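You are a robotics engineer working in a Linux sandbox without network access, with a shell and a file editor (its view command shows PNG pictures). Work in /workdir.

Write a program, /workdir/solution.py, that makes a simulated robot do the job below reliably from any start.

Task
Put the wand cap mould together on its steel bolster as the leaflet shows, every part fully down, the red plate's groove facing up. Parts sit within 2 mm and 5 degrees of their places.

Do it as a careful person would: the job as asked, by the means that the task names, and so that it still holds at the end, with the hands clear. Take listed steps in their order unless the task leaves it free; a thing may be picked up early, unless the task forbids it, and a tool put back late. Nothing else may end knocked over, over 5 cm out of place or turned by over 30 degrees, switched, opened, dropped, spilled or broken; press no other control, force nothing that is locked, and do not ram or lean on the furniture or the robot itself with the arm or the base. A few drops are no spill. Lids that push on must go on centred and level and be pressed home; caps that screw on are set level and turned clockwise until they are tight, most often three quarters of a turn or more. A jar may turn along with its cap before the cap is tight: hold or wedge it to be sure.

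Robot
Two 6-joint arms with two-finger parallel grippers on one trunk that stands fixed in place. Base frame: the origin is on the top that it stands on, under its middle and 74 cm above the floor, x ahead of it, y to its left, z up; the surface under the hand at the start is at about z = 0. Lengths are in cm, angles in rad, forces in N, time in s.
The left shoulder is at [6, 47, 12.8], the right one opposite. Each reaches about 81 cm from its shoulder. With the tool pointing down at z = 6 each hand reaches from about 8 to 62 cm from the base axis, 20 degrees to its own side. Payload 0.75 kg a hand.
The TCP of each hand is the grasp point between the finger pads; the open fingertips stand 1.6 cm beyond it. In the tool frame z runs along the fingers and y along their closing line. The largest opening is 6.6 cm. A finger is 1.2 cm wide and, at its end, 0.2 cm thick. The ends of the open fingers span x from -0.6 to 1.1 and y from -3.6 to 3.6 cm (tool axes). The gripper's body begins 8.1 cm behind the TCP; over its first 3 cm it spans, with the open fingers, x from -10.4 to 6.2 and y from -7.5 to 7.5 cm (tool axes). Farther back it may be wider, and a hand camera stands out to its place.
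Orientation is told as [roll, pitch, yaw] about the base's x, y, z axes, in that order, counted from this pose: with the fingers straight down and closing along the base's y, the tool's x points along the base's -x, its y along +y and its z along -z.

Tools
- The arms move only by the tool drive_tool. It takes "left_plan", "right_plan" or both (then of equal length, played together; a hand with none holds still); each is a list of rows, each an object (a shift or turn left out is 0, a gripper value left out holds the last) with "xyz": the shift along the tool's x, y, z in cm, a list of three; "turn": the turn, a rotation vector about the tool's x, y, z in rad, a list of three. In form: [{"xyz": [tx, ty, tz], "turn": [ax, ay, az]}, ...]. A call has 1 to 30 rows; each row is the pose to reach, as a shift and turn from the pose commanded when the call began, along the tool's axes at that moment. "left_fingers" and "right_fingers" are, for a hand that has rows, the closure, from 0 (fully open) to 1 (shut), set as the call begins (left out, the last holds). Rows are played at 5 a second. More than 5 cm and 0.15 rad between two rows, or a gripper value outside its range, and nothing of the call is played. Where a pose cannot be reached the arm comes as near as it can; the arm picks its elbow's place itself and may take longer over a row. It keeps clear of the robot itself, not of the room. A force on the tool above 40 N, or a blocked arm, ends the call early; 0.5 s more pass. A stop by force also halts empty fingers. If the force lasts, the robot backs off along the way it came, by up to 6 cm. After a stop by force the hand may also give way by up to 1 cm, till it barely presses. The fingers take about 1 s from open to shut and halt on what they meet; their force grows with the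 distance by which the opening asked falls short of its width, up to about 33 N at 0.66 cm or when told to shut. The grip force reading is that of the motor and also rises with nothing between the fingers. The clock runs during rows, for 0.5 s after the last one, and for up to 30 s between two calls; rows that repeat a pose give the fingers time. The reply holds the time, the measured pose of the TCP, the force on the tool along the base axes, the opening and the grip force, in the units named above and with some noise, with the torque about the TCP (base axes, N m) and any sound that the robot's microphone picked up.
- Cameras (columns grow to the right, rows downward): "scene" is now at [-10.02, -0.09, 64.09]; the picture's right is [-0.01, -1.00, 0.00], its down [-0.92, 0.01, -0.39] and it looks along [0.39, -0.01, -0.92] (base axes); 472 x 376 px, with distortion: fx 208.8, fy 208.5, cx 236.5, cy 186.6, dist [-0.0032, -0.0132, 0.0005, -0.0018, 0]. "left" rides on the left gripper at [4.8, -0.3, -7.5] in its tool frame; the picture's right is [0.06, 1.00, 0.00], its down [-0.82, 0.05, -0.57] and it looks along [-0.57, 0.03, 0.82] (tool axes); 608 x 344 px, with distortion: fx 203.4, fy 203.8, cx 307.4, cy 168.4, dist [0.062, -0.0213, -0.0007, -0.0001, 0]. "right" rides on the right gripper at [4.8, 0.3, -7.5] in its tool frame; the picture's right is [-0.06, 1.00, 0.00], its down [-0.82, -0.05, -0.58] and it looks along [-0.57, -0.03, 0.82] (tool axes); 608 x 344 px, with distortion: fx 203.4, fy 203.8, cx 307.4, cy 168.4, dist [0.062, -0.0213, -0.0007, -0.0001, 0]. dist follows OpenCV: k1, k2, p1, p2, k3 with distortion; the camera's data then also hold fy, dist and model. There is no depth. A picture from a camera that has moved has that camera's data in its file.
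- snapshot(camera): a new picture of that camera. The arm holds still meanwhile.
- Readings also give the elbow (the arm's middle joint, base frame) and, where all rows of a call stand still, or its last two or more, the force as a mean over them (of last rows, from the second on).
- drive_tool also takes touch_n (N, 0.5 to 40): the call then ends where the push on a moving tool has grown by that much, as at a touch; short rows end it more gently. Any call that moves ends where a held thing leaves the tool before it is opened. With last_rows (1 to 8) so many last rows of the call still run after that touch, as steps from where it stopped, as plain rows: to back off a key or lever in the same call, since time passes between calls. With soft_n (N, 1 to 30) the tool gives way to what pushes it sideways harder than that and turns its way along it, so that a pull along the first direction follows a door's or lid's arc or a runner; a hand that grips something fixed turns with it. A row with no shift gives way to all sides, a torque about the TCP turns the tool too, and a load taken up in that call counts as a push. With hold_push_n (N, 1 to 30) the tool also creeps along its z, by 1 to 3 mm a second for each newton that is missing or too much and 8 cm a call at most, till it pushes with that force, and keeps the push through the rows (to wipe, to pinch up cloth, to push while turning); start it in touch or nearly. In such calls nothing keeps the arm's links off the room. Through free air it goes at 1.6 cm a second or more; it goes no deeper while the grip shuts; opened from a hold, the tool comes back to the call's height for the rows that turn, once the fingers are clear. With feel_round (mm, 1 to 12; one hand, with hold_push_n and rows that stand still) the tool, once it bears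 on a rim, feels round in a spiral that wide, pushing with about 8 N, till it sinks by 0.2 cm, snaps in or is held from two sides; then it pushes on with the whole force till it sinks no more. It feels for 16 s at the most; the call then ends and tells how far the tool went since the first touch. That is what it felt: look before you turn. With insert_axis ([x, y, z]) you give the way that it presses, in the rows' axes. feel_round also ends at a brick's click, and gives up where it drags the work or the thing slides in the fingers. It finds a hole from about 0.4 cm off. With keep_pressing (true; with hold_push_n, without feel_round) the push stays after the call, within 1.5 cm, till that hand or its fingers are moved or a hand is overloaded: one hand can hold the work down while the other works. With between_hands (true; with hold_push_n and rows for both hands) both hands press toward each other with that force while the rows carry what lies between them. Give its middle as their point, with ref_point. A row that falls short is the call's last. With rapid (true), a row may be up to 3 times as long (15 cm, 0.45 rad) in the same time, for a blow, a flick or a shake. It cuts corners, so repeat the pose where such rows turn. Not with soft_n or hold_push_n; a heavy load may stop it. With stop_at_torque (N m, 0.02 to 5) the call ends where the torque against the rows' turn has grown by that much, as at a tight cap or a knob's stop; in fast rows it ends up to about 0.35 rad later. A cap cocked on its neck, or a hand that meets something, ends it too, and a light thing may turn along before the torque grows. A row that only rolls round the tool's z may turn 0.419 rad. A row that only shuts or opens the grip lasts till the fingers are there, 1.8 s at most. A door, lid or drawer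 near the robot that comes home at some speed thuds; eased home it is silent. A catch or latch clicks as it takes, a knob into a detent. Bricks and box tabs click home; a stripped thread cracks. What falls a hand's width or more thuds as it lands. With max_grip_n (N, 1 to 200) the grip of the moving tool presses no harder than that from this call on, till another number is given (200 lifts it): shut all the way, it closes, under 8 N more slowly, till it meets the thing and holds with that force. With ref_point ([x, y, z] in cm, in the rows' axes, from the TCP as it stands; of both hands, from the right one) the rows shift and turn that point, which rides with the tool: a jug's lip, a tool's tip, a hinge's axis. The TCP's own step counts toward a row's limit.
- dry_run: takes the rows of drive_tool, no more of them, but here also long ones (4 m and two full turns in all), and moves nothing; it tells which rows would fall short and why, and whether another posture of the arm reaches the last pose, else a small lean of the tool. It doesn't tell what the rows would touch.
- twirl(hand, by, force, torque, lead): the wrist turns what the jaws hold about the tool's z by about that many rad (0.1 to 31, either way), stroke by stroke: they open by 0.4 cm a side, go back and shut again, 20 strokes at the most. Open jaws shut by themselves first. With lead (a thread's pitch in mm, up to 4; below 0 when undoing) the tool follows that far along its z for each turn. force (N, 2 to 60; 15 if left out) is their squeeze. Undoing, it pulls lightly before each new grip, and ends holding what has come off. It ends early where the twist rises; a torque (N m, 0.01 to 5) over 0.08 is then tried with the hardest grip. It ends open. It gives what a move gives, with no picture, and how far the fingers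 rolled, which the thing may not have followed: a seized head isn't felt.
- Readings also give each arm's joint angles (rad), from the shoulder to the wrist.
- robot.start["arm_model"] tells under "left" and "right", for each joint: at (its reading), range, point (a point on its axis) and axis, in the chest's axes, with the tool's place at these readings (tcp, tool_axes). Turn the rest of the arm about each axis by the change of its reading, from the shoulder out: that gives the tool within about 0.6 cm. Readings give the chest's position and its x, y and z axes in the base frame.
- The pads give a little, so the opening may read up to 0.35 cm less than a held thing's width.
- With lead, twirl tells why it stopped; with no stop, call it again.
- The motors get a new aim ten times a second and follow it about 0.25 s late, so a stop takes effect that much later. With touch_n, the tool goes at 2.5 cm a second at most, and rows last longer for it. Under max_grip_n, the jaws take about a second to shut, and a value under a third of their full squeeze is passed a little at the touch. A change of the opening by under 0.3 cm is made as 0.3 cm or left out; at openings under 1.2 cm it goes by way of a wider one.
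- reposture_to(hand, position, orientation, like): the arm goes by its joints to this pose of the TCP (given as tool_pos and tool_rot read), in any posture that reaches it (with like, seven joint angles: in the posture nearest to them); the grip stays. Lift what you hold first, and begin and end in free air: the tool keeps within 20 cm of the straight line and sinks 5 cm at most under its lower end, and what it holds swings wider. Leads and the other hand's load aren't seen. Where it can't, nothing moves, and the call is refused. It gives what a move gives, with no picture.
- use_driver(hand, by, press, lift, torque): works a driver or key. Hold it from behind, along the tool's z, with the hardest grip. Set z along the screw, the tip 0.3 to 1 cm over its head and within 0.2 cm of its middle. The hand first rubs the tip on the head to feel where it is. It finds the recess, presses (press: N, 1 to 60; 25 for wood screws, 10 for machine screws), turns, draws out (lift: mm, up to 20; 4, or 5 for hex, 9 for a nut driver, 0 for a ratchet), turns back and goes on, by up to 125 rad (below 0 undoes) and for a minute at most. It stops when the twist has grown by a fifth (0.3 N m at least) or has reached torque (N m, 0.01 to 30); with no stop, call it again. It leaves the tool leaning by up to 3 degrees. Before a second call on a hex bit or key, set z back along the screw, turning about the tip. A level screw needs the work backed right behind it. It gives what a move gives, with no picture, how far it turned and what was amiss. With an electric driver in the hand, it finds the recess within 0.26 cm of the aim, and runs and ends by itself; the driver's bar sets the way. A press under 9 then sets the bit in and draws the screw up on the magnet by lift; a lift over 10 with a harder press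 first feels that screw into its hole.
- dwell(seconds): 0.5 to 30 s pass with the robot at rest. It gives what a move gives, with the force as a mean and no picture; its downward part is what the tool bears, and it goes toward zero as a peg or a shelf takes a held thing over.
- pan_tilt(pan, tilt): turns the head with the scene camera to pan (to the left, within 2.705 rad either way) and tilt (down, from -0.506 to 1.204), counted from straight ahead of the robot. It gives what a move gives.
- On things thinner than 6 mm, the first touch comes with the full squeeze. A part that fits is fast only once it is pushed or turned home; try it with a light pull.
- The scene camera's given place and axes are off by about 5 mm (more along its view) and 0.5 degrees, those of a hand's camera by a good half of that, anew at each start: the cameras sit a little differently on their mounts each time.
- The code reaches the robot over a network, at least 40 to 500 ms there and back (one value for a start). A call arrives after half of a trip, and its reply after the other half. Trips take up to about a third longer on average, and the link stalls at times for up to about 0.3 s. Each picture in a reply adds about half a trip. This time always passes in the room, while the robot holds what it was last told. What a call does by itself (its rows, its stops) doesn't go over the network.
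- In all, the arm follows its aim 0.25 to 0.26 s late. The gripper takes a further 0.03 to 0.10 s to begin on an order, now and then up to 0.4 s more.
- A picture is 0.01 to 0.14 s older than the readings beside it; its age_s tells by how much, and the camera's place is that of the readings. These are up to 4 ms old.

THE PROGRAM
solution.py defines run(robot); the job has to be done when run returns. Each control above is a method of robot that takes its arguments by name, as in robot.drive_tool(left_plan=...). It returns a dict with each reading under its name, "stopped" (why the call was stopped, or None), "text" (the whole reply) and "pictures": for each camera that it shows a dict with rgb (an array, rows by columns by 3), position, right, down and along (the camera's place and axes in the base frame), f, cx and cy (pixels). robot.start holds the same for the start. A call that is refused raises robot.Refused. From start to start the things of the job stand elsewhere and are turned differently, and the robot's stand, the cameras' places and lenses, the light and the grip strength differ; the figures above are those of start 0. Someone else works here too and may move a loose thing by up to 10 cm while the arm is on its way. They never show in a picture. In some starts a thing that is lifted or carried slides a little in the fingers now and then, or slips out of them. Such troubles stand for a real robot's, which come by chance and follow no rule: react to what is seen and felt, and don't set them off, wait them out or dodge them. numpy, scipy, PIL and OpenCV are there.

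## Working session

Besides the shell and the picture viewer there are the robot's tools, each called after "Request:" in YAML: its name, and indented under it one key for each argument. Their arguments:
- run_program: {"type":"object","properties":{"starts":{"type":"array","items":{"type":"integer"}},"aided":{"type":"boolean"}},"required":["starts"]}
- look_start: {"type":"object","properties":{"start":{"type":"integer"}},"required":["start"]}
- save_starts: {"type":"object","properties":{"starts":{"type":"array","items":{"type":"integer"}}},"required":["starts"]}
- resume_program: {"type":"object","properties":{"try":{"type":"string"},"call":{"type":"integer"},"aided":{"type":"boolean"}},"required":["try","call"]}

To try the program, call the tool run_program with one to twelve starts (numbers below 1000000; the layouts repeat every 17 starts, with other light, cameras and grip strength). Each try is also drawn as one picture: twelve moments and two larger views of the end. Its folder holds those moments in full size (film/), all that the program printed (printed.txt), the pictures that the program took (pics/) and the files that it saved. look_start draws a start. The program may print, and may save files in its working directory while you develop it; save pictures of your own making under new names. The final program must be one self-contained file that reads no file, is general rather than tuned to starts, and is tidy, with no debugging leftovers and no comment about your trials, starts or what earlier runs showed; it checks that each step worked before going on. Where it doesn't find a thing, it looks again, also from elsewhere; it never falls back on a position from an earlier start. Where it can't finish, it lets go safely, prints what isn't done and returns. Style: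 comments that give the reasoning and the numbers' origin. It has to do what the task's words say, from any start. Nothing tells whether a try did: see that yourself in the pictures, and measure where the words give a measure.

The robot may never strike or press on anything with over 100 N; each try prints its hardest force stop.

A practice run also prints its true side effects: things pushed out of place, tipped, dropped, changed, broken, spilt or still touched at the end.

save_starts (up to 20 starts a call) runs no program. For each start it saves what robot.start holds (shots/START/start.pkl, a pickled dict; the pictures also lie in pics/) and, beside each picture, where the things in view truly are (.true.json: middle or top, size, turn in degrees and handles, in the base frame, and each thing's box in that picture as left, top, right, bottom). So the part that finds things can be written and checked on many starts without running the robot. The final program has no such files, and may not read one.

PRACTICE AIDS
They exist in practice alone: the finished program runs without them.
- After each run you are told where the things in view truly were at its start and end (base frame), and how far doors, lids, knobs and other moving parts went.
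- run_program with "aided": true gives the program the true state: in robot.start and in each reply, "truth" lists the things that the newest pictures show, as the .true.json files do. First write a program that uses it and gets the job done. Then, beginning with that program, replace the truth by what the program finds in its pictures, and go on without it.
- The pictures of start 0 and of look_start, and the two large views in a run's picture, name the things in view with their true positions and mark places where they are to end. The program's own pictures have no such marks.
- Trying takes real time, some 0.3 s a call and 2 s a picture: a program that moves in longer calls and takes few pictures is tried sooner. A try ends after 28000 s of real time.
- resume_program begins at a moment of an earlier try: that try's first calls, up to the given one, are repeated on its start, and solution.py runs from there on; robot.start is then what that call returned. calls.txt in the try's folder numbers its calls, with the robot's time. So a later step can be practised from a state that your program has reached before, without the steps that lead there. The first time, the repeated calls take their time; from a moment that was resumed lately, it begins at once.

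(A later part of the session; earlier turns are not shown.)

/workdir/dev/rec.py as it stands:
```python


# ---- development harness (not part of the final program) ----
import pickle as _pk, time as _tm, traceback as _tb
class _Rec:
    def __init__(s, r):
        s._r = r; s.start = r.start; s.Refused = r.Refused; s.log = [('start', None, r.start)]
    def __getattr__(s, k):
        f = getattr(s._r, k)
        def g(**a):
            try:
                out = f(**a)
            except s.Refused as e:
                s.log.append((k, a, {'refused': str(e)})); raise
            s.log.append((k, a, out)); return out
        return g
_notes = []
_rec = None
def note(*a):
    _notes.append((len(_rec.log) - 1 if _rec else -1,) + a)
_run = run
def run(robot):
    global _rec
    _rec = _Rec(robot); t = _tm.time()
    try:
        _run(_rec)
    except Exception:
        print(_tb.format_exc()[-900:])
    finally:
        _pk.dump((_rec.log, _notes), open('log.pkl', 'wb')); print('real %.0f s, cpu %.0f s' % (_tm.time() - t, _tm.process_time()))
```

Request:
run_program:
  starts: [90,92,93,94,95,96,97,98]
  aided: true

```text
start 90: the program ran to its end; ended at 1579 s after 974 calls; force stops 0; side effects: none; picture: runs/037_start90/film.png
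truly, at the start (base frame, cm): mould bolster middle [29.6, 1.7, 1.2], turned -81.0 degrees; gold stripper plate middle [34.8, 36.0, 2.1], turned 0.0 degrees; silver cavity plate middle [34.8, 19.0, 2.7], turned 0.0 degrees; red runner plate middle [34.8, 44.5, 2.1], turned 0.0 degrees; blue top plate middle [34.8, 27.5, 2.3], turned 0.0 degrees; core pin middle [27.3, -43.9, 2.3], turned 105.0 degrees; core pin middle [41.8, -25.2, 2.3], turned 163.0 degrees; core pin middle [18.4, -21.8, 2.3], turned -147.0 degrees; core pin middle [13.6, -25.0, 2.3], turned -39.0 degrees; guide pillar middle [36.8, -14.5, 4.1], turned -90.0 degrees; guide bush middle [36.8, -24.9, 1.7], turned -90.0 degrees; guide pillar middle [36.8, -19.7, 4.1], turned -90.0 degrees; guide bush middle [42.9, -9.7, 1.1], turned 170.0 degrees; sprue bush middle [14.2, -36.4, 1.4], turned -165.0 degrees; locating ring middle [42.4, -16.4, 1.3], turned 1.0 degrees; core rack middle [33.8, -25.3, 0.7], turned -90.0 degrees
truly, at the end (base frame, cm): mould bolster middle [35.5, -1.4, 1.2], turned -109.0 degrees; gold stripper plate middle [35.5, -1.5, 2.9], turned 71.0 degrees; silver cavity plate middle [35.5, -1.4, 4.5], turned 71.0 degrees; red runner plate middle [35.5, -1.5, 6.1], turned 71.0 degrees; blue top plate middle [35.5, -1.5, 7.3], turned 71.0 degrees; guide pillar middle [33.3, -7.9, 4.3], turned -168.0 degrees; guide pillar middle [37.7, 5.0, 4.3], turned 139.0 degrees; sprue bush middle [35.5, -1.4, 8.1], turned 80.0 degrees; locating ring middle [35.5, -1.4, 8.6], turned 28.0 degrees; blue hose plug middle [47.1, 50.2, 0.7], turned 180.0 degrees; black hose plug middle [47.1, -45.7, 0.7], turned 0.0 degrees; plate board middle [34.8, 31.7, 0.8], turned -90.0 degrees; blue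 hose plug middle [51.5, 50.2, 0.7], turned -180.0 degrees; black hose plug middle [51.5, -45.7, 0.7], turned 0.0 degrees; blue air hose middle [49.3, 39.1, 0.4]; blue hose plug middle [55.6, 50.2, 0.7], turned 180.0 degrees
guide pillar: no grip takes the guide pillar where it has to go
guide pillar: the guide pillar cannot be gripped as it lies
red plate: the mould is not where it was
locating ring: the locating ring is not where it was
The mould is assembled.
real 2015 s, cpu 180 s

start 92: the program ran to its end; ended at 1501 s after 826 calls; force stops 0; side effects: none; picture: runs/037_start92/film.png
truly, at the start (base frame, cm): mould bolster middle [32.7, -3.3, 1.2], turned -89.0 degrees; gold stripper plate middle [34.8, 31.0, 2.1], turned 0.0 degrees; silver cavity plate middle [34.8, 14.0, 2.7], turned 0.0 degrees; red runner plate middle [34.8, 39.5, 2.1], turned 0.0 degrees; blue top plate middle [34.8, 22.5, 2.3], turned 0.0 degrees; core pin middle [24.7, -0.5, 2.3], turned -87.0 degrees; core pin middle [41.9, 0.1, 2.3], turned 173.0 degrees; core pin middle [30.0, -29.9, 2.9], turned -90.0 degrees; core pin middle [14.1, -25.5, 2.3], turned -30.0 degrees; guide pillar middle [36.6, -19.4, 4.1], turned -90.0 degrees; guide bush middle [36.6, -29.8, 1.7], turned -90.0 degrees; guide pillar middle [36.6, -24.6, 4.1], turned -90.0 degrees; guide bush middle [21.7, -46.2, 1.1], turned 178.0 degrees; sprue bush middle [13.6, -33.7, 1.4], turned 117.0 degrees; locating ring middle [45.4, -34.7, 0.9], turned 60.0 degrees; core rack middle [33.6, -30.2, 0.7], turned -90.0 degrees
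truly, at the end (base frame, cm): mould bolster middle [32.7, -3.3, 1.2], turned -89.0 degrees; gold stripper plate middle [32.7, -3.4, 2.9], turned 91.0 degrees; silver cavity plate middle [32.7, -3.4, 4.5], turned 91.0 degrees; red runner plate middle [32.7, -3.3, 6.1], turned 91.0 degrees; blue top plate middle [32.7, -3.4, 7.3], turned 91.0 degrees; guide pillar middle [32.6, 3.5, 4.3], turned 140.0 degrees; guide pillar middle [32.8, -10.1, 4.3], turned -73.0 degrees; sprue bush middle [32.6, -3.3, 8.1], turned -5.0 degrees; locating ring middle [32.6, -3.3, 8.6], turned 119.0 degrees; black hose plug middle [47.1, -50.7, 0.7], turned 0.0 degrees; blue hose plug middle [47.1, 45.2, 0.7], turned 180.0 degrees; core rack middle [33.6, -30.2, 0.7], turned -90.0 degrees; black hose plug middle [51.5, -50.7, 0.7], turned 0.0 degrees; blue hose plug middle [51.5, 45.2, 0.7], turned -180.0 degrees; plate board middle [34.8, 26.7, 0.8], turned -90.0 degrees; black air hose middle [49.3, -39.5, 0.4]
The mould is assembled.
real 1776 s, cpu 135 s

start 93: the program ran to its end; ended at 1761 s after 882 calls; force stops 0; side effects: none; picture: runs/037_start93/film.png
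truly, at the start (base frame, cm): mould bolster middle [31.8, 0.4, 1.2], turned -88.0 degrees; gold stripper plate middle [34.8, 36.0, 2.1], turned 0.0 degrees; silver cavity plate middle [34.8, 19.0, 2.7], turned 0.0 degrees; red runner plate middle [34.8, 44.5, 2.1], turned 0.0 degrees; blue top plate middle [34.8, 27.5, 2.3], turned 0.0 degrees; core pin middle [17.6, -2.9, 2.3], turned 161.0 degrees; core pin middle [45.6, -18.9, 2.3], turned -92.0 degrees; core pin middle [7.8, -22.9, 2.3], turned -63.0 degrees; core pin middle [6.3, -30.5, 2.3], turned -66.0 degrees; guide pillar middle [36.8, -14.5, 4.1], turned -90.0 degrees; guide bush middle [36.8, -24.9, 1.7], turned -90.0 degrees; guide pillar middle [36.8, -19.7, 4.1], turned -90.0 degrees; guide bush middle [29.7, -47.3, 1.1], turned 42.0 degrees; sprue bush middle [12.7, -20.9, 1.4], turned -65.0 degrees; locating ring middle [40.8, -31.7, 1.7], turned -168.0 degrees; core rack middle [33.8, -25.3, 0.7], turned -90.0 degrees
truly, at the end (base frame, cm): mould bolster middle [31.8, 0.4, 1.2], turned -88.0 degrees; gold stripper plate middle [31.8, 0.4, 2.9], turned 92.0 degrees; silver cavity plate middle [31.9, 0.4, 4.5], turned 91.0 degrees; red runner plate middle [31.8, 0.4, 6.1], turned 91.0 degrees; blue top plate middle [31.8, 0.4, 7.3], turned 91.0 degrees; guide pillar middle [32.0, -6.4, 4.3], turned -11.0 degrees; sprue bush middle [31.7, 0.4, 8.1], turned 127.0 degrees; locating ring middle [31.7, 0.4, 8.6], turned -92.0 degrees; blue hose plug middle [47.1, 50.2, 0.7], turned 180.0 degrees; plate board middle [34.8, 31.7, 0.8], turned -90.0 degrees; black hose plug middle [47.1, -45.7, 0.7], turned 0.0 degrees; blue hose plug middle [51.5, 50.2, 0.7], turned -180.0 degrees; blue air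 hose middle [49.3, 39.1, 0.4]; black hose plug middle [51.5, -45.7, 0.7], turned 0.0 degrees; blue hose plug middle [55.6, 50.2, 0.7], turned 180.0 degrees; core rack middle [33.8, -25.3, 0.7], turned -90.0 degrees
guide pillar: the right arm was stopped: stopped in row 1 (right hand): the held thing left the tool; the commanded pose is now the measured one
sprue bush: the sprue bush is not where it was
The mould is assembled.
real 1917 s, cpu 153 s

start 94: the program ran to its end; ended at 1716 s after 999 calls; force stops 0; side effects: none; picture: runs/037_start94/film.png
truly, at the start (base frame, cm): mould bolster middle [25.8, 1.6, 1.2], turned -84.0 degrees; gold stripper plate middle [29.8, 36.0, 2.1], turned 0.0 degrees; silver cavity plate middle [36.8, 9.2, 2.0], turned 95.0 degrees; red runner plate middle [29.8, 44.5, 2.1], turned 0.0 degrees; blue top plate middle [29.8, 27.5, 2.3], turned 0.0 degrees; core pin middle [47.7, -24.3, 2.3], turned 153.0 degrees; core pin middle [41.0, -20.4, 2.3], turned 170.0 degrees; core pin middle [10.6, -23.8, 2.3], turned -70.0 degrees; core pin middle [20.2, -22.0, 2.3], turned 116.0 degrees; guide pillar middle [31.8, -14.5, 4.1], turned -90.0 degrees; guide bush middle [31.8, -24.9, 1.7], turned -90.0 degrees; guide pillar middle [31.8, -19.7, 4.1], turned -90.0 degrees; guide bush middle [25.7, -43.8, 1.1], turned -21.0 degrees; sprue bush middle [14.5, -32.4, 1.4], turned -44.0 degrees; locating ring middle [35.3, -40.2, 1.5], turned 158.0 degrees; mould leaflet middle [55.6, 0.5, 13.3], turned -86.0 degrees
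truly, at the end (base frame, cm): mould bolster middle [25.8, 1.6, 1.2], turned -84.0 degrees; gold stripper plate middle [25.8, 1.5, 2.9], turned 96.0 degrees; silver cavity plate middle [25.8, 1.6, 4.5], turned 96.0 degrees; red runner plate middle [25.8, 1.5, 6.1], turned 96.0 degrees; blue top plate middle [25.8, 1.5, 7.3], turned 96.0 degrees; guide pillar middle [25.1, 8.3, 4.3], turned 126.0 degrees; guide pillar middle [26.5, -5.2, 4.3], turned -99.0 degrees; sprue bush middle [25.7, 1.6, 8.1], turned -168.0 degrees; locating ring middle [25.7, 1.6, 8.6], turned -82.0 degrees; blue hose plug middle [42.1, 50.2, 0.7], turned 180.0 degrees; black hose plug middle [42.1, -45.7, 0.7], turned 0.0 degrees; blue hose plug middle [46.5, 50.2, 0.7], turned -180.0 degrees; black hose plug middle [46.5, -45.7, 0.7], turned 0.0 degrees; plate board middle [29.8, 31.7, 0.8], turned -90.0 degrees; blue air hose middle [44.3, 39.0, 0.4]; blue hose plug middle [50.6, 50.2, 0.7], turned 180.0 degrees
locating ring: the locating ring is not where it was
locating ring: the locating ring is not where it was
locating ring: the locating ring is not where it was
The mould is assembled.
real 2151 s, cpu 198 s

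start 95: the program ran to its end; ended at 1444 s after 803 calls; force stops 0; side effects: none; picture: runs/037_start95/film.png
truly, at the start (base frame, cm): mould bolster middle [32.8, 3.7, 1.2], turned -89.0 degrees; gold stripper plate middle [34.8, 36.0, 2.1], turned 0.0 degrees; silver cavity plate middle [34.8, 19.0, 2.7], turned 0.0 degrees; red runner plate middle [34.8, 44.5, 2.1], turned 0.0 degrees; blue top plate middle [34.8, 27.5, 2.3], turned 0.0 degrees; core pin middle [25.5, 4.8, 2.3], turned 3.0 degrees; core pin middle [41.3, -5.2, 2.3], turned -159.0 degrees; core pin middle [24.9, -26.0, 2.3], turned -173.0 degrees; core pin middle [12.0, -32.7, 2.3], turned -116.0 degrees; guide pillar middle [36.8, -14.5, 4.1], turned -90.0 degrees; guide bush middle [36.8, -24.9, 1.7], turned -90.0 degrees; guide pillar middle [36.8, -19.7, 4.1], turned -90.0 degrees; guide bush middle [13.0, -7.7, 1.1], turned 99.0 degrees; sprue bush middle [13.1, -24.4, 1.4], turned -9.0 degrees; locating ring middle [29.7, -18.9, 2.0], turned -111.0 degrees; plate board middle [34.8, 31.7, 0.8], turned -90.0 degrees
truly, at the end (base frame, cm): mould bolster middle [32.8, 3.7, 1.2], turned -89.0 degrees; gold stripper plate middle [32.8, 3.7, 2.9], turned 91.0 degrees; silver cavity plate middle [32.8, 3.7, 4.5], turned 90.0 degrees; red runner plate middle [32.8, 3.7, 6.1], turned 91.0 degrees; blue top plate middle [32.8, 3.7, 7.3], turned 91.0 degrees; guide pillar middle [32.7, 10.5, 4.3], turned -166.0 degrees; guide pillar middle [32.9, -3.1, 4.3], turned -165.0 degrees; sprue bush middle [32.8, 3.7, 8.1], turned -132.0 degrees; locating ring middle [32.8, 3.7, 8.6], turned 174.0 degrees; blue hose plug middle [47.1, 50.2, 0.7], turned 180.0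 degrees; black hose plug middle [47.1, -45.7, 0.7], turned 0.0 degrees; plate board middle [34.8, 31.7, 0.8], turned -90.0 degrees; blue hose plug middle [51.5, 50.2, 0.7], turned -180.0 degrees; black hose plug middle [51.5, -45.7, 0.7], turned 0.0 degrees; blue air hose middle [49.3, 39.1, 0.4]; core rack middle [33.7, -25.4, 0.7], turned -90.0 degrees
The mould is assembled.
real 1730 s, cpu 141 s

start 96: the program ran to its end; ended at 1523 s after 925 calls; force stops 0; side effects: none; picture: runs/037_start96/film.png
truly, at the start (base frame, cm): mould bolster middle [29.4, -7.9, 1.2], turned -86.0 degrees; gold stripper plate middle [34.8, 25.9, 2.1], turned 0.0 degrees; silver cavity plate middle [34.8, 8.9, 2.7], turned 0.0 degrees; red runner plate middle [34.8, 34.4, 2.1], turned 0.0 degrees; blue top plate middle [34.8, 17.4, 2.3], turned 0.0 degrees; core pin middle [30.9, -53.9, 2.3], turned -179.0 degrees; core pin middle [45.7, -33.6, 0.9], turned 93.0 degrees; core pin middle [16.6, -33.0, 2.3], turned -73.0 degrees; core pin middle [20.9, -41.1, 2.3], turned -66.0 degrees; guide pillar middle [36.6, -23.2, 4.1], turned -90.0 degrees; guide bush middle [36.6, -33.6, 1.7], turned -90.0 degrees; guide pillar middle [36.6, -28.4, 4.1], turned -90.0 degrees; guide bush middle [14.3, -11.4, 1.1], turned 108.0 degrees; sprue bush middle [22.2, -32.9, 1.4], turned 7.0 degrees; locating ring middle [40.7, -44.4, 1.7], turned -112.0 degrees; core rack middle [33.6, -34.0, 0.7], turned -90.0 degrees
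truly, at the end (base frame, cm): mould bolster middle [29.4, -7.9, 1.2], turned -86.0 degrees; gold stripper plate middle [29.4, -7.9, 2.9], turned 94.0 degrees; silver cavity plate middle [29.4, -7.9, 4.5], turned -86.0 degrees; red runner plate middle [29.4, -7.9, 6.1], turned 94.0 degrees; blue top plate middle [29.4, -7.9, 7.3], turned -86.0 degrees; guide pillar middle [29.9, -14.7, 4.3], turned -71.0 degrees; sprue bush middle [29.3, -7.9, 8.1], turned 29.0 degrees; locating ring middle [29.3, -7.9, 8.6], turned -52.0 degrees; black hose plug middle [47.1, -55.7, 0.7], turned 0.0 degrees; core rack middle [33.6, -34.0, 0.7], turned -90.0 degrees; black hose plug middle [51.5, -55.7, 0.7], turned 0.0 degrees; black air hose middle [49.3, -44.5, 0.4]; blue hose plug middle [47.1, 40.2, 0.7], turned 180.0 degrees; black hose plug middle [55.6, -55.7, 0.7], turned 0.0 degrees; blue hose plug middle [51.5, 40.2, 0.7], turned -180.0 degrees; black air hose middle [57.8, -44.5, 0.4]
The mould is assembled.
real 1737 s, cpu 169 s

start 97: the program ran to its end; ended at 1406 s after 841 calls; force stops 0; side effects: none; picture: runs/037_start97/film.png
truly, at the start (base frame, cm): mould bolster middle [29.9, -3.3, 1.2], turned -90.0 degrees; gold stripper plate middle [34.8, 30.9, 2.1], turned 0.0 degrees; silver cavity plate middle [21.8, 14.1, 2.0], turned 7.0 degrees; red runner plate middle [34.8, 39.4, 2.1], turned 0.0 degrees; blue top plate middle [34.8, 22.4, 2.3], turned 0.0 degrees; core pin middle [44.6, -45.3, 0.9], turned 92.0 degrees; core pin middle [16.6, 0.4, 2.3], turned 28.0 degrees; core pin middle [16.0, -28.2, 2.3], turned 50.0 degrees; core pin middle [22.7, -29.0, 2.3], turned -117.0 degrees; guide pillar middle [36.8, -19.5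, 4.1], turned -90.0 degrees; guide bush middle [36.8, -29.9, 1.7], turned -90.0 degrees; guide pillar middle [36.8, -24.7, 4.1], turned -90.0 degrees; guide bush middle [41.9, -10.9, 1.1], turned 3.0 degrees; sprue bush middle [16.7, -34.0, 1.4], turned 52.0 degrees; locating ring middle [33.0, -47.4, 0.6], turned 176.0 degrees; plate board middle [34.8, 26.7, 0.8], turned -90.0 degrees
truly, at the end (base frame, cm): mould bolster middle [29.9, -3.3, 1.2], turned -90.0 degrees; gold stripper plate middle [29.9, -3.2, 2.9], turned 90.0 degrees; silver cavity plate middle [29.9, -3.2, 4.5], turned 91.0 degrees; red runner plate middle [29.9, -3.2, 6.1], turned 90.0 degrees; blue top plate middle [29.8, -3.3, 7.3], turned 90.0 degrees; guide pillar middle [29.9, -10.0, 4.3], turned -72.0 degrees; sprue bush middle [29.8, -3.3, 8.1], turned -26.0 degrees; locating ring middle [29.9, -3.3, 8.6], turned -32.0 degrees; blue hose plug middle [47.1, 45.2, 0.7], turned 180.0 degrees; black hose plug middle [47.1, -50.7, 0.7], turned 0.0 degrees; core rack middle [33.8, -30.3, 0.7], turned -90.0 degrees; blue hose plug middle [51.5, 45.2, 0.7], turned -180.0 degrees; black hose plug middle [51.5, -50.7, 0.7], turned 0.0 degrees; plate board middle [34.8, 26.7, 0.8], turned -90.0 degrees; black air hose middle [49.3, -39.5, 0.4]; blue hose plug middle [55.6, 45.2, 0.7], turned 180.0 degrees
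The mould is assembled.
real 1620 s, cpu 145 s

start 98: the program ran to its end; ended at 1414 s after 766 calls; force stops 0; side effects: none; picture: runs/037_start98/film.png
truly, at the start (base frame, cm): mould bolster middle [23.0, 7.9, 1.2], turned -85.0 degrees; gold stripper plate middle [25.3, 41.2, 2.1], turned -3.0 degrees; silver cavity plate middle [24.5, 24.2, 2.7], turned -3.0 degrees; red runner plate middle [25.7, 49.7, 2.1], turned -3.0 degrees; blue top plate middle [24.9, 32.7, 2.3], turned -3.0 degrees; core pin middle [31.3, 8.5, 2.3], turned 49.0 degrees; core pin middle [10.8, 16.2, 2.3], turned -87.0 degrees; core pin middle [6.8, -28.1, 2.3], turned -82.0 degrees; core pin middle [1.6, -19.9, 2.3], turned 9.0 degrees; guide pillar middle [26.8, -9.5, 4.1], turned -90.0 degrees; guide bush middle [26.8, -19.9, 1.7], turned -90.0 degrees; guide pillar middle [26.8, -14.7, 4.1], turned -90.0 degrees; guide bush middle [18.5, -38.7, 1.1], turned 133.0 degrees; sprue bush middle [13.0, -20.0, 1.4], turned 37.0 degrees; locating ring middle [22.7, -25.9, 2.0], turned 113.0 degrees; blue air hose middle [39.3, 44.0, 0.4]
truly, at the end (base frame, cm): mould bolster middle [23.0, 7.9, 1.2], turned -85.0 degrees; gold stripper plate middle [22.9, 7.9, 2.9], turned 95.0 degrees; silver cavity plate middle [22.9, 7.8, 4.5], turned 95.0 degrees; red runner plate middle [22.9, 7.9, 6.1], turned 95.0 degrees; blue top plate middle [22.9, 7.9, 7.3], turned 95.0 degrees; guide pillar middle [22.3, 14.7, 4.3], turned 124.0 degrees; guide pillar middle [23.6, 1.1, 4.3], turned -176.0 degrees; sprue bush middle [22.8, 8.0, 8.1], turned -52.0 degrees; locating ring middle [22.8, 8.0, 8.6], turned 131.0 degrees; blue hose plug middle [37.1, 55.2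, 0.7], turned 180.0 degrees; blue hose plug middle [41.5, 55.2, 0.7], turned -180.0 degrees; plate board middle [25.1, 37.0, 0.8], turned -93.0 degrees; black hose plug middle [37.1, -40.7, 0.7], turned 0.0 degrees; blue air hose middle [39.3, 44.0, 0.4]; blue hose plug middle [45.6, 55.2, 0.7], turned 180.0 degrees; black hose plug middle [41.5, -40.7, 0.7], turned 0.0 degrees
The mould is assembled.
real 1653 s, cpu 141 s
```

```bash
cd /workdir; export OMP_NUM_THREADS=1; python dev/show.py 037_start90 0 4000 -cal -guess -lower -grip -slid -seat > /tmp/s90.txt; grep -n trouble /tmp/s90.txt | cut -c1-120; n=$(grep -n "mould is not" /tmp/s90.txt | cut -d: -f1); sed -n "$((n-8)),$((n+22))p" /tmp/s90.txt | cut -c1-150; echo; n=$(grep -n "no grip takes" /tmp/s90.txt | cut -d: -f1); sed -n "$((n-3)),$((n+3))p" /tmp/s90.txt | cut -c1-150; python dev/show.py 037_start90 0 125 -cal | grep "guide pillar" | cut -c1-100 | tail -32
```

```text
23:177 trouble no grip takes the guide pillar where it has to go
24:179 trouble the guide pillar cannot be gripped as it lies
133:729 trouble the mould is not where it was
163:854 trouble the locating ring is not where it was
689 reached [ 0.07 -0.03  0.02]
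690 fit pre red plate @[34.18 44.63  1.52]t0 0.91 [ 0.03 -0.    0.08 -0.    0.38  0.  ] 0.91
691 shut red plate 5.36
697 fit mould bolster @[29.46  1.8  -0.05]t0 0.93 [ 0.22  0.29 -0.05 -0.3  -0.31  0.14] 122
710 lowered red plate 1.98 0.29 [2.2] @[0.23 0.06 2.02]t1
714 fit mould bolster @[29.45  1.76 -0.1 ]t0 0.94 [ 0.25  0.27 -0.1  -0.37 -0.01  0.03] 120
725 lowered red plate 1.50 0.39 [2.2] @[ 0.06 -0.    1.48]t5
729 fit mould bolster @[29.08  1.89 -0.07]t0 0.12 [ 0.07 -0.08 -0.07  0.02 -0.07 -0.05] 120
729 trouble the mould is not where it was
736 scene
736 scan silver plate 1.13 @[34.5 -1.   3.4]t0
740 fit mould bolster @[35.07 -1.19 -0.12]t0 0.96 [-0.12  0.03 -0.12  0.04 -0.1   0.76] 164
749 lowered red plate 0.04 0.21 [2.2] @[-0.1  -0.08  0.02]t1
756 fit mould bolster @[34.99 -1.21  0.02]t0 1.00 [-0.07 -0.04  0.02  0.01 -0.13  0.58] 47
759 fit mould bolster @[35.11 -1.26 -0.01]t0 1.00 [-0.07  0.09 -0.01 -0.02  0.12  0.94] 75
764 scene
764 plan blue plate left @[34.2  27.63  1.6 ]t0 @[-0.7   0.    1.75]t160
768 fit pre blue plate @[34.17 27.66  1.54]t1 0.83 [ 0.03 -0.03 -0.06  0.72  0.04 -0.01] 0.83
775 reached [-0.05  0.02 -0.03]
776 fit pre blue plate @[34.22 27.71  1.54]t0 0.81 [-0.05 -0.05 -0.   -0.34 -0.17  0.03] 0.81
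777 shut blue plate 5.36
782 fit mould bolster @[35.02 -1.19 -0.21]t0 0.84 [-0.1  -0.01 -0.21 -0.09  0.16  0.73] 136
792 lowered blue plate 0.07 0.26 [1.2000000000000002] @[-0.06 -0.09  0.07]t0
799 fit mould bolster @[34.98 -1.23  0.01]t0 0.98 [-0.05 -0.04  0.01  0.01 -0.11  0.53] 46
802 fit mould bolster @[35.13 -1.26 -0.01]t0 1.00 [-0.08  0.11 -0.01 -0.02  0.11  0.94] 79
807 scene
807 plan sprue bush right @[ 13.95 -36.18  -0.06]t0 @[0.58 0.52 2.86]t153
811 fit pre sprue bush @[ 13.92 -36.12  -0.04]t0 1.00 [-0.03  0.06  0.02 -0.   -0.    0.  ] 1.18
818 reached [ 0.01 -0.02  0.08]
819 fit pre sprue bush @[ 13.94 -36.09  -0.01]t0 0.99 [ 0.03  0.03  0.02 -0.    0.    0.  ] 1.16
820 shut sprue bush 2.26

172 scene
172 plan guide pillar right @[ 52.77 -22.45  -0.01]t0 @[-0.6  -0.02  6.09]t168
177 fit pre guide pillar @[ 53.81 -24.56   0.75]t92 0.61 [  1.04  -2.11   0.76 -78.47  65.64  75.5 ] 0.61
177 trouble no grip takes the guide pillar where it has to go
179 trouble the guide pillar cannot be gripped as it lies
187 scene
205 plan guide pillar right @[ 36.32 -14.23   0.57]t0 @[0.42 0.43 6.09]t168
64 guess guide pillar @[ 11.78 -29.45   0.85]t92 0.57 0.00
64 guess guide pillar @[ 41.02 -23.04   2.25]t92 0.51 0.00
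67 guess guide pillar @[ 41.02 -23.04   2.25]t92 0.51 0.00
71 guess guide pillar @[ 27.04 -43.32  -0.01]t0 0.91 0.00
71 guess guide pillar @[ 36.55 -19.3    0.6 ]t0 0.60 1.09
71 guess guide pillar @[ 36.59 -19.17   0.61]t0 0.55 1.09
71 guess guide pillar @[ 35.97 -20.48   2.29]t92 0.52 1.15
75 guess guide pillar @[ 27.04 -43.32  -0.01]t0 0.78 0.35
75 guess guide pillar @[ 28.12 -42.89   0.02]t0 0.61 0.36
75 guess guide pillar @[ 28.13 -42.89   0.02]t0 0.61 0.36
75 guess guide pillar @[ 36.55 -19.3    0.6 ]t0 0.60 1.09
75 guess guide pillar @[ 36.59 -19.17   0.61]t0 0.55 1.09
75 guess guide pillar @[ 35.97 -20.48   2.29]t92 0.52 1.15
78 guess guide pillar @[ 36.49 -19.5    0.6 ]t0 0.84 1.09
78 guess guide pillar @[ 52.77 -22.45  -0.01]t0 0.84 0.51
122 plan guide pillar right @[ 36.49 -19.5    0.6 ]t0 @[0.62 0.48 5.91]t153
```

```bash
cd /workdir; export OMP_NUM_THREADS=1; python dev/show.py 037_start94 700 4000 -cal -lower -grip -slid -seat -mould | grep -E "ring|trouble" | awk '$2!="guess" || $(NF-1)>0.7' | cut -c1-150 | head -70
```

```text
818 plan locating ring right @[ 35.52 -39.9    0.35]t1 @[ 0.26 -0.14  1.95]t172
821 fit pre locating ring @[ 35.58 -39.94   0.32]t1 0.39 [ 0.06 -0.05 -0.03  0.13 -0.1  -0.14] 0.64
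829 fit pre locating ring @[ 35.57 -39.93   0.26]t8 0.38 [-0.01  0.01 -0.06  7.85  2.42 -0.05] 0.43
829 trouble the locating ring is not where it was
839 guess locating ring @[ 35.54 -39.72   0.54]t20 0.92 0.00
839 guess locating ring @[ 36.   -39.5   -0.25]t5 0.87 0.00
839 guess locating ring @[ 36.01 -39.48  -0.28]t5 0.87 0.00
839 guess locating ring @[ 36.13 -39.56   0.24]t18 0.89 0.00
839 guess locating ring @[ 35.32 -39.85   0.97]t30 0.90 0.00
839 guess locating ring @[ 35.32 -39.86   0.98]t30 0.89 0.00
839 guess locating ring @[ 36.32 -40.     1.18]t34 0.76 0.00
843 guess locating ring @[ 35.99 -39.51  -0.18]t4 0.94 0.05
843 guess locating ring @[ 35.99 -39.51  -0.2 ]t4 0.94 0.05
843 guess locating ring @[ 36.01 -39.48  -0.28]t5 0.94 0.05
843 guess locating ring @[ 36.   -39.5   -0.25]t5 0.94 0.05
843 guess locating ring @[ 35.54 -39.72   0.54]t20 0.96 0.05
843 guess locating ring @[ 36.13 -39.56   0.24]t18 0.95 0.05
843 guess locating ring @[ 35.48 -39.8    0.59]t20 0.95 0.05
843 guess locating ring @[ 35.64 -39.83   0.53]t17 0.92 0.05
843 guess locating ring @[ 35.32 -39.85   0.97]t30 0.94 0.05
843 guess locating ring @[ 36.11 -39.65   0.37]t18 0.91 0.05
843 guess locating ring @[ 35.24 -39.98   1.08]t30 0.94 0.05
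843 guess locating ring @[ 35.32 -39.86   0.98]t30 0.94 0.05
843 guess locating ring @[ 35.42 -40.32   1.15]t7 0.83 0.05
843 guess locating ring @[ 36.32 -40.     1.18]t34 0.85 0.05
843 guess locating ring @[ 36.26 -40.01   1.11]t35 0.85 0.05
843 guess locating ring @[ 36.26 -40.03   1.18]t32 0.84 0.05
846 guess locating ring @[ 35.92 -39.52  -0.21]t5 0.98 0.08
846 guess locating ring @[ 35.92 -39.51  -0.23]t5 0.98 0.08
846 guess locating ring @[ 35.99 -39.51  -0.2 ]t4 0.97 0.08
846 guess locating ring @[ 36.01 -39.48  -0.28]t5 0.97 0.08
846 guess locating ring @[ 36.   -39.5   -0.25]t5 0.97 0.08
846 guess locating ring @[ 36.02 -39.63   0.22]t16 1.00 0.08
846 guess locating ring @[ 35.99 -39.51  -0.18]t4 0.96 0.08
846 guess locating ring @[ 36.13 -39.56   0.24]t18 0.98 0.08
846 guess locating ring @[ 35.54 -39.72   0.54]t20 0.98 0.08
846 guess locating ring @[ 35.83 -39.63  -0.09]t5 0.94 0.08
846 guess locating ring @[ 35.48 -39.8    0.59]t20 0.98 0.08
846 guess locating ring @[ 35.54 -39.79   0.47]t19 0.97 0.08
846 guess locating ring @[ 36.11 -39.65   0.37]t18 0.95 0.08
846 guess locating ring @[ 35.32 -39.85   0.97]t30 0.97 0.09
846 guess locating ring @[ 35.32 -39.86   0.98]t30 0.97 0.09
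846 guess locating ring @[ 35.26 -40.03   1.  ]t30 0.96 0.09
846 guess locating ring @[ 35.64 -39.83   0.53]t17 0.93 0.08
846 guess locating ring @[ 35.24 -39.98   1.08]t30 0.96 0.09
846 guess locating ring @[ 35.31 -40.15   0.84]t16 0.89 0.09
846 guess locating ring @[ 36.2  -40.04   1.01]t35 0.91 0.09
846 guess locating ring @[ 35.42 -40.32   1.15]t7 0.83 0.09
846 guess locating ring @[ 36.26 -40.03   1.18]t32 0.88 0.09
846 guess locating ring @[ 36.26 -40.01   1.11]t35 0.89 0.09
846 guess locating ring @[ 36.32 -40.     1.18]t34 0.87 0.09
846 guess locating ring @[ 35.   -40.39   1.24]t30 0.78 0.09
849 guess locating ring @[ 35.59 -39.69   0.19]t7 1.04 0.34
849 guess locating ring @[ 35.59 -39.69   0.19]t7 1.04 0.34
849 guess locating ring @[ 36.02 -39.63   0.22]t16 1.05 0.34
849 guess locating ring @[ 35.54 -39.72   0.54]t20 1.05 0.35
849 guess locating ring @[ 35.48 -39.8    0.59]t20 1.05 0.35
849 guess locating ring @[ 35.59 -39.74   0.57]t19 1.05 0.35
849 guess locating ring @[ 35.54 -39.79   0.47]t19 1.04 0.35
849 guess locating ring @[ 36.13 -39.56   0.24]t18 1.03 0.34
849 guess locating ring @[ 35.58 -39.74   0.57]t19 1.04 0.35
849 guess locating ring @[ 35.92 -39.52  -0.21]t5 0.99 0.34
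849 guess locating ring @[ 35.99 -39.51  -0.2 ]t4 0.99 0.34
849 guess locating ring @[ 35.92 -39.51  -0.23]t5 0.99 0.34
849 guess locating ring @[ 35.58 -39.74   0.56]t19 1.03 0.35
849 guess locating ring @[ 36.   -39.5   -0.25]t5 0.98 0.34
849 guess locating ring @[ 35.99 -39.51  -0.18]t4 0.98 0.34
849 guess locating ring @[ 35.32 -39.85   0.97]t30 1.04 0.35
849 guess locating ring @[ 36.01 -39.48  -0.28]t5 0.98 0.34
849 guess locating ring @[ 35.32 -39.86   0.98]t30 1.04 0.35
```

```bash
cd /workdir; ls; wc -l src/*.py solution.py; diff -r src /tmp/src_037 && echo same; cat dev/build.py
```

```text
dev
pics
runs
shots
solution.py
src
start0
view
    86 src/p0_head.py
   239 src/p1_shapes.py
   281 src/p2_vision.py
   274 src/p3_arm.py
    51 src/p4_world.py
   204 src/p5_plan.py
   421 src/p6_find.py
   621 src/p7_job.py
  2207 solution.py
  4384 total
same
import sys,glob,re
mode=sys.argv[1]
parts=[open(f).read() for f in sorted(glob.glob('/workdir/src/p*.py'))]
s=''.join(parts)
if mode=='final':
    s=re.sub(r'^ *note\(.*\)\n','',s,flags=re.M)
else:
    for f in sys.argv[2:]: s+='\n\n'+open('/workdir/dev/'+f+'.py').read()
    s+=open('/workdir/dev/rec.py').read()
open('/workdir/solution.py','w').write(s.rstrip()+'\n'); compile(s,'solution.py','exec'); print(s.count('\n'),'lines')
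```

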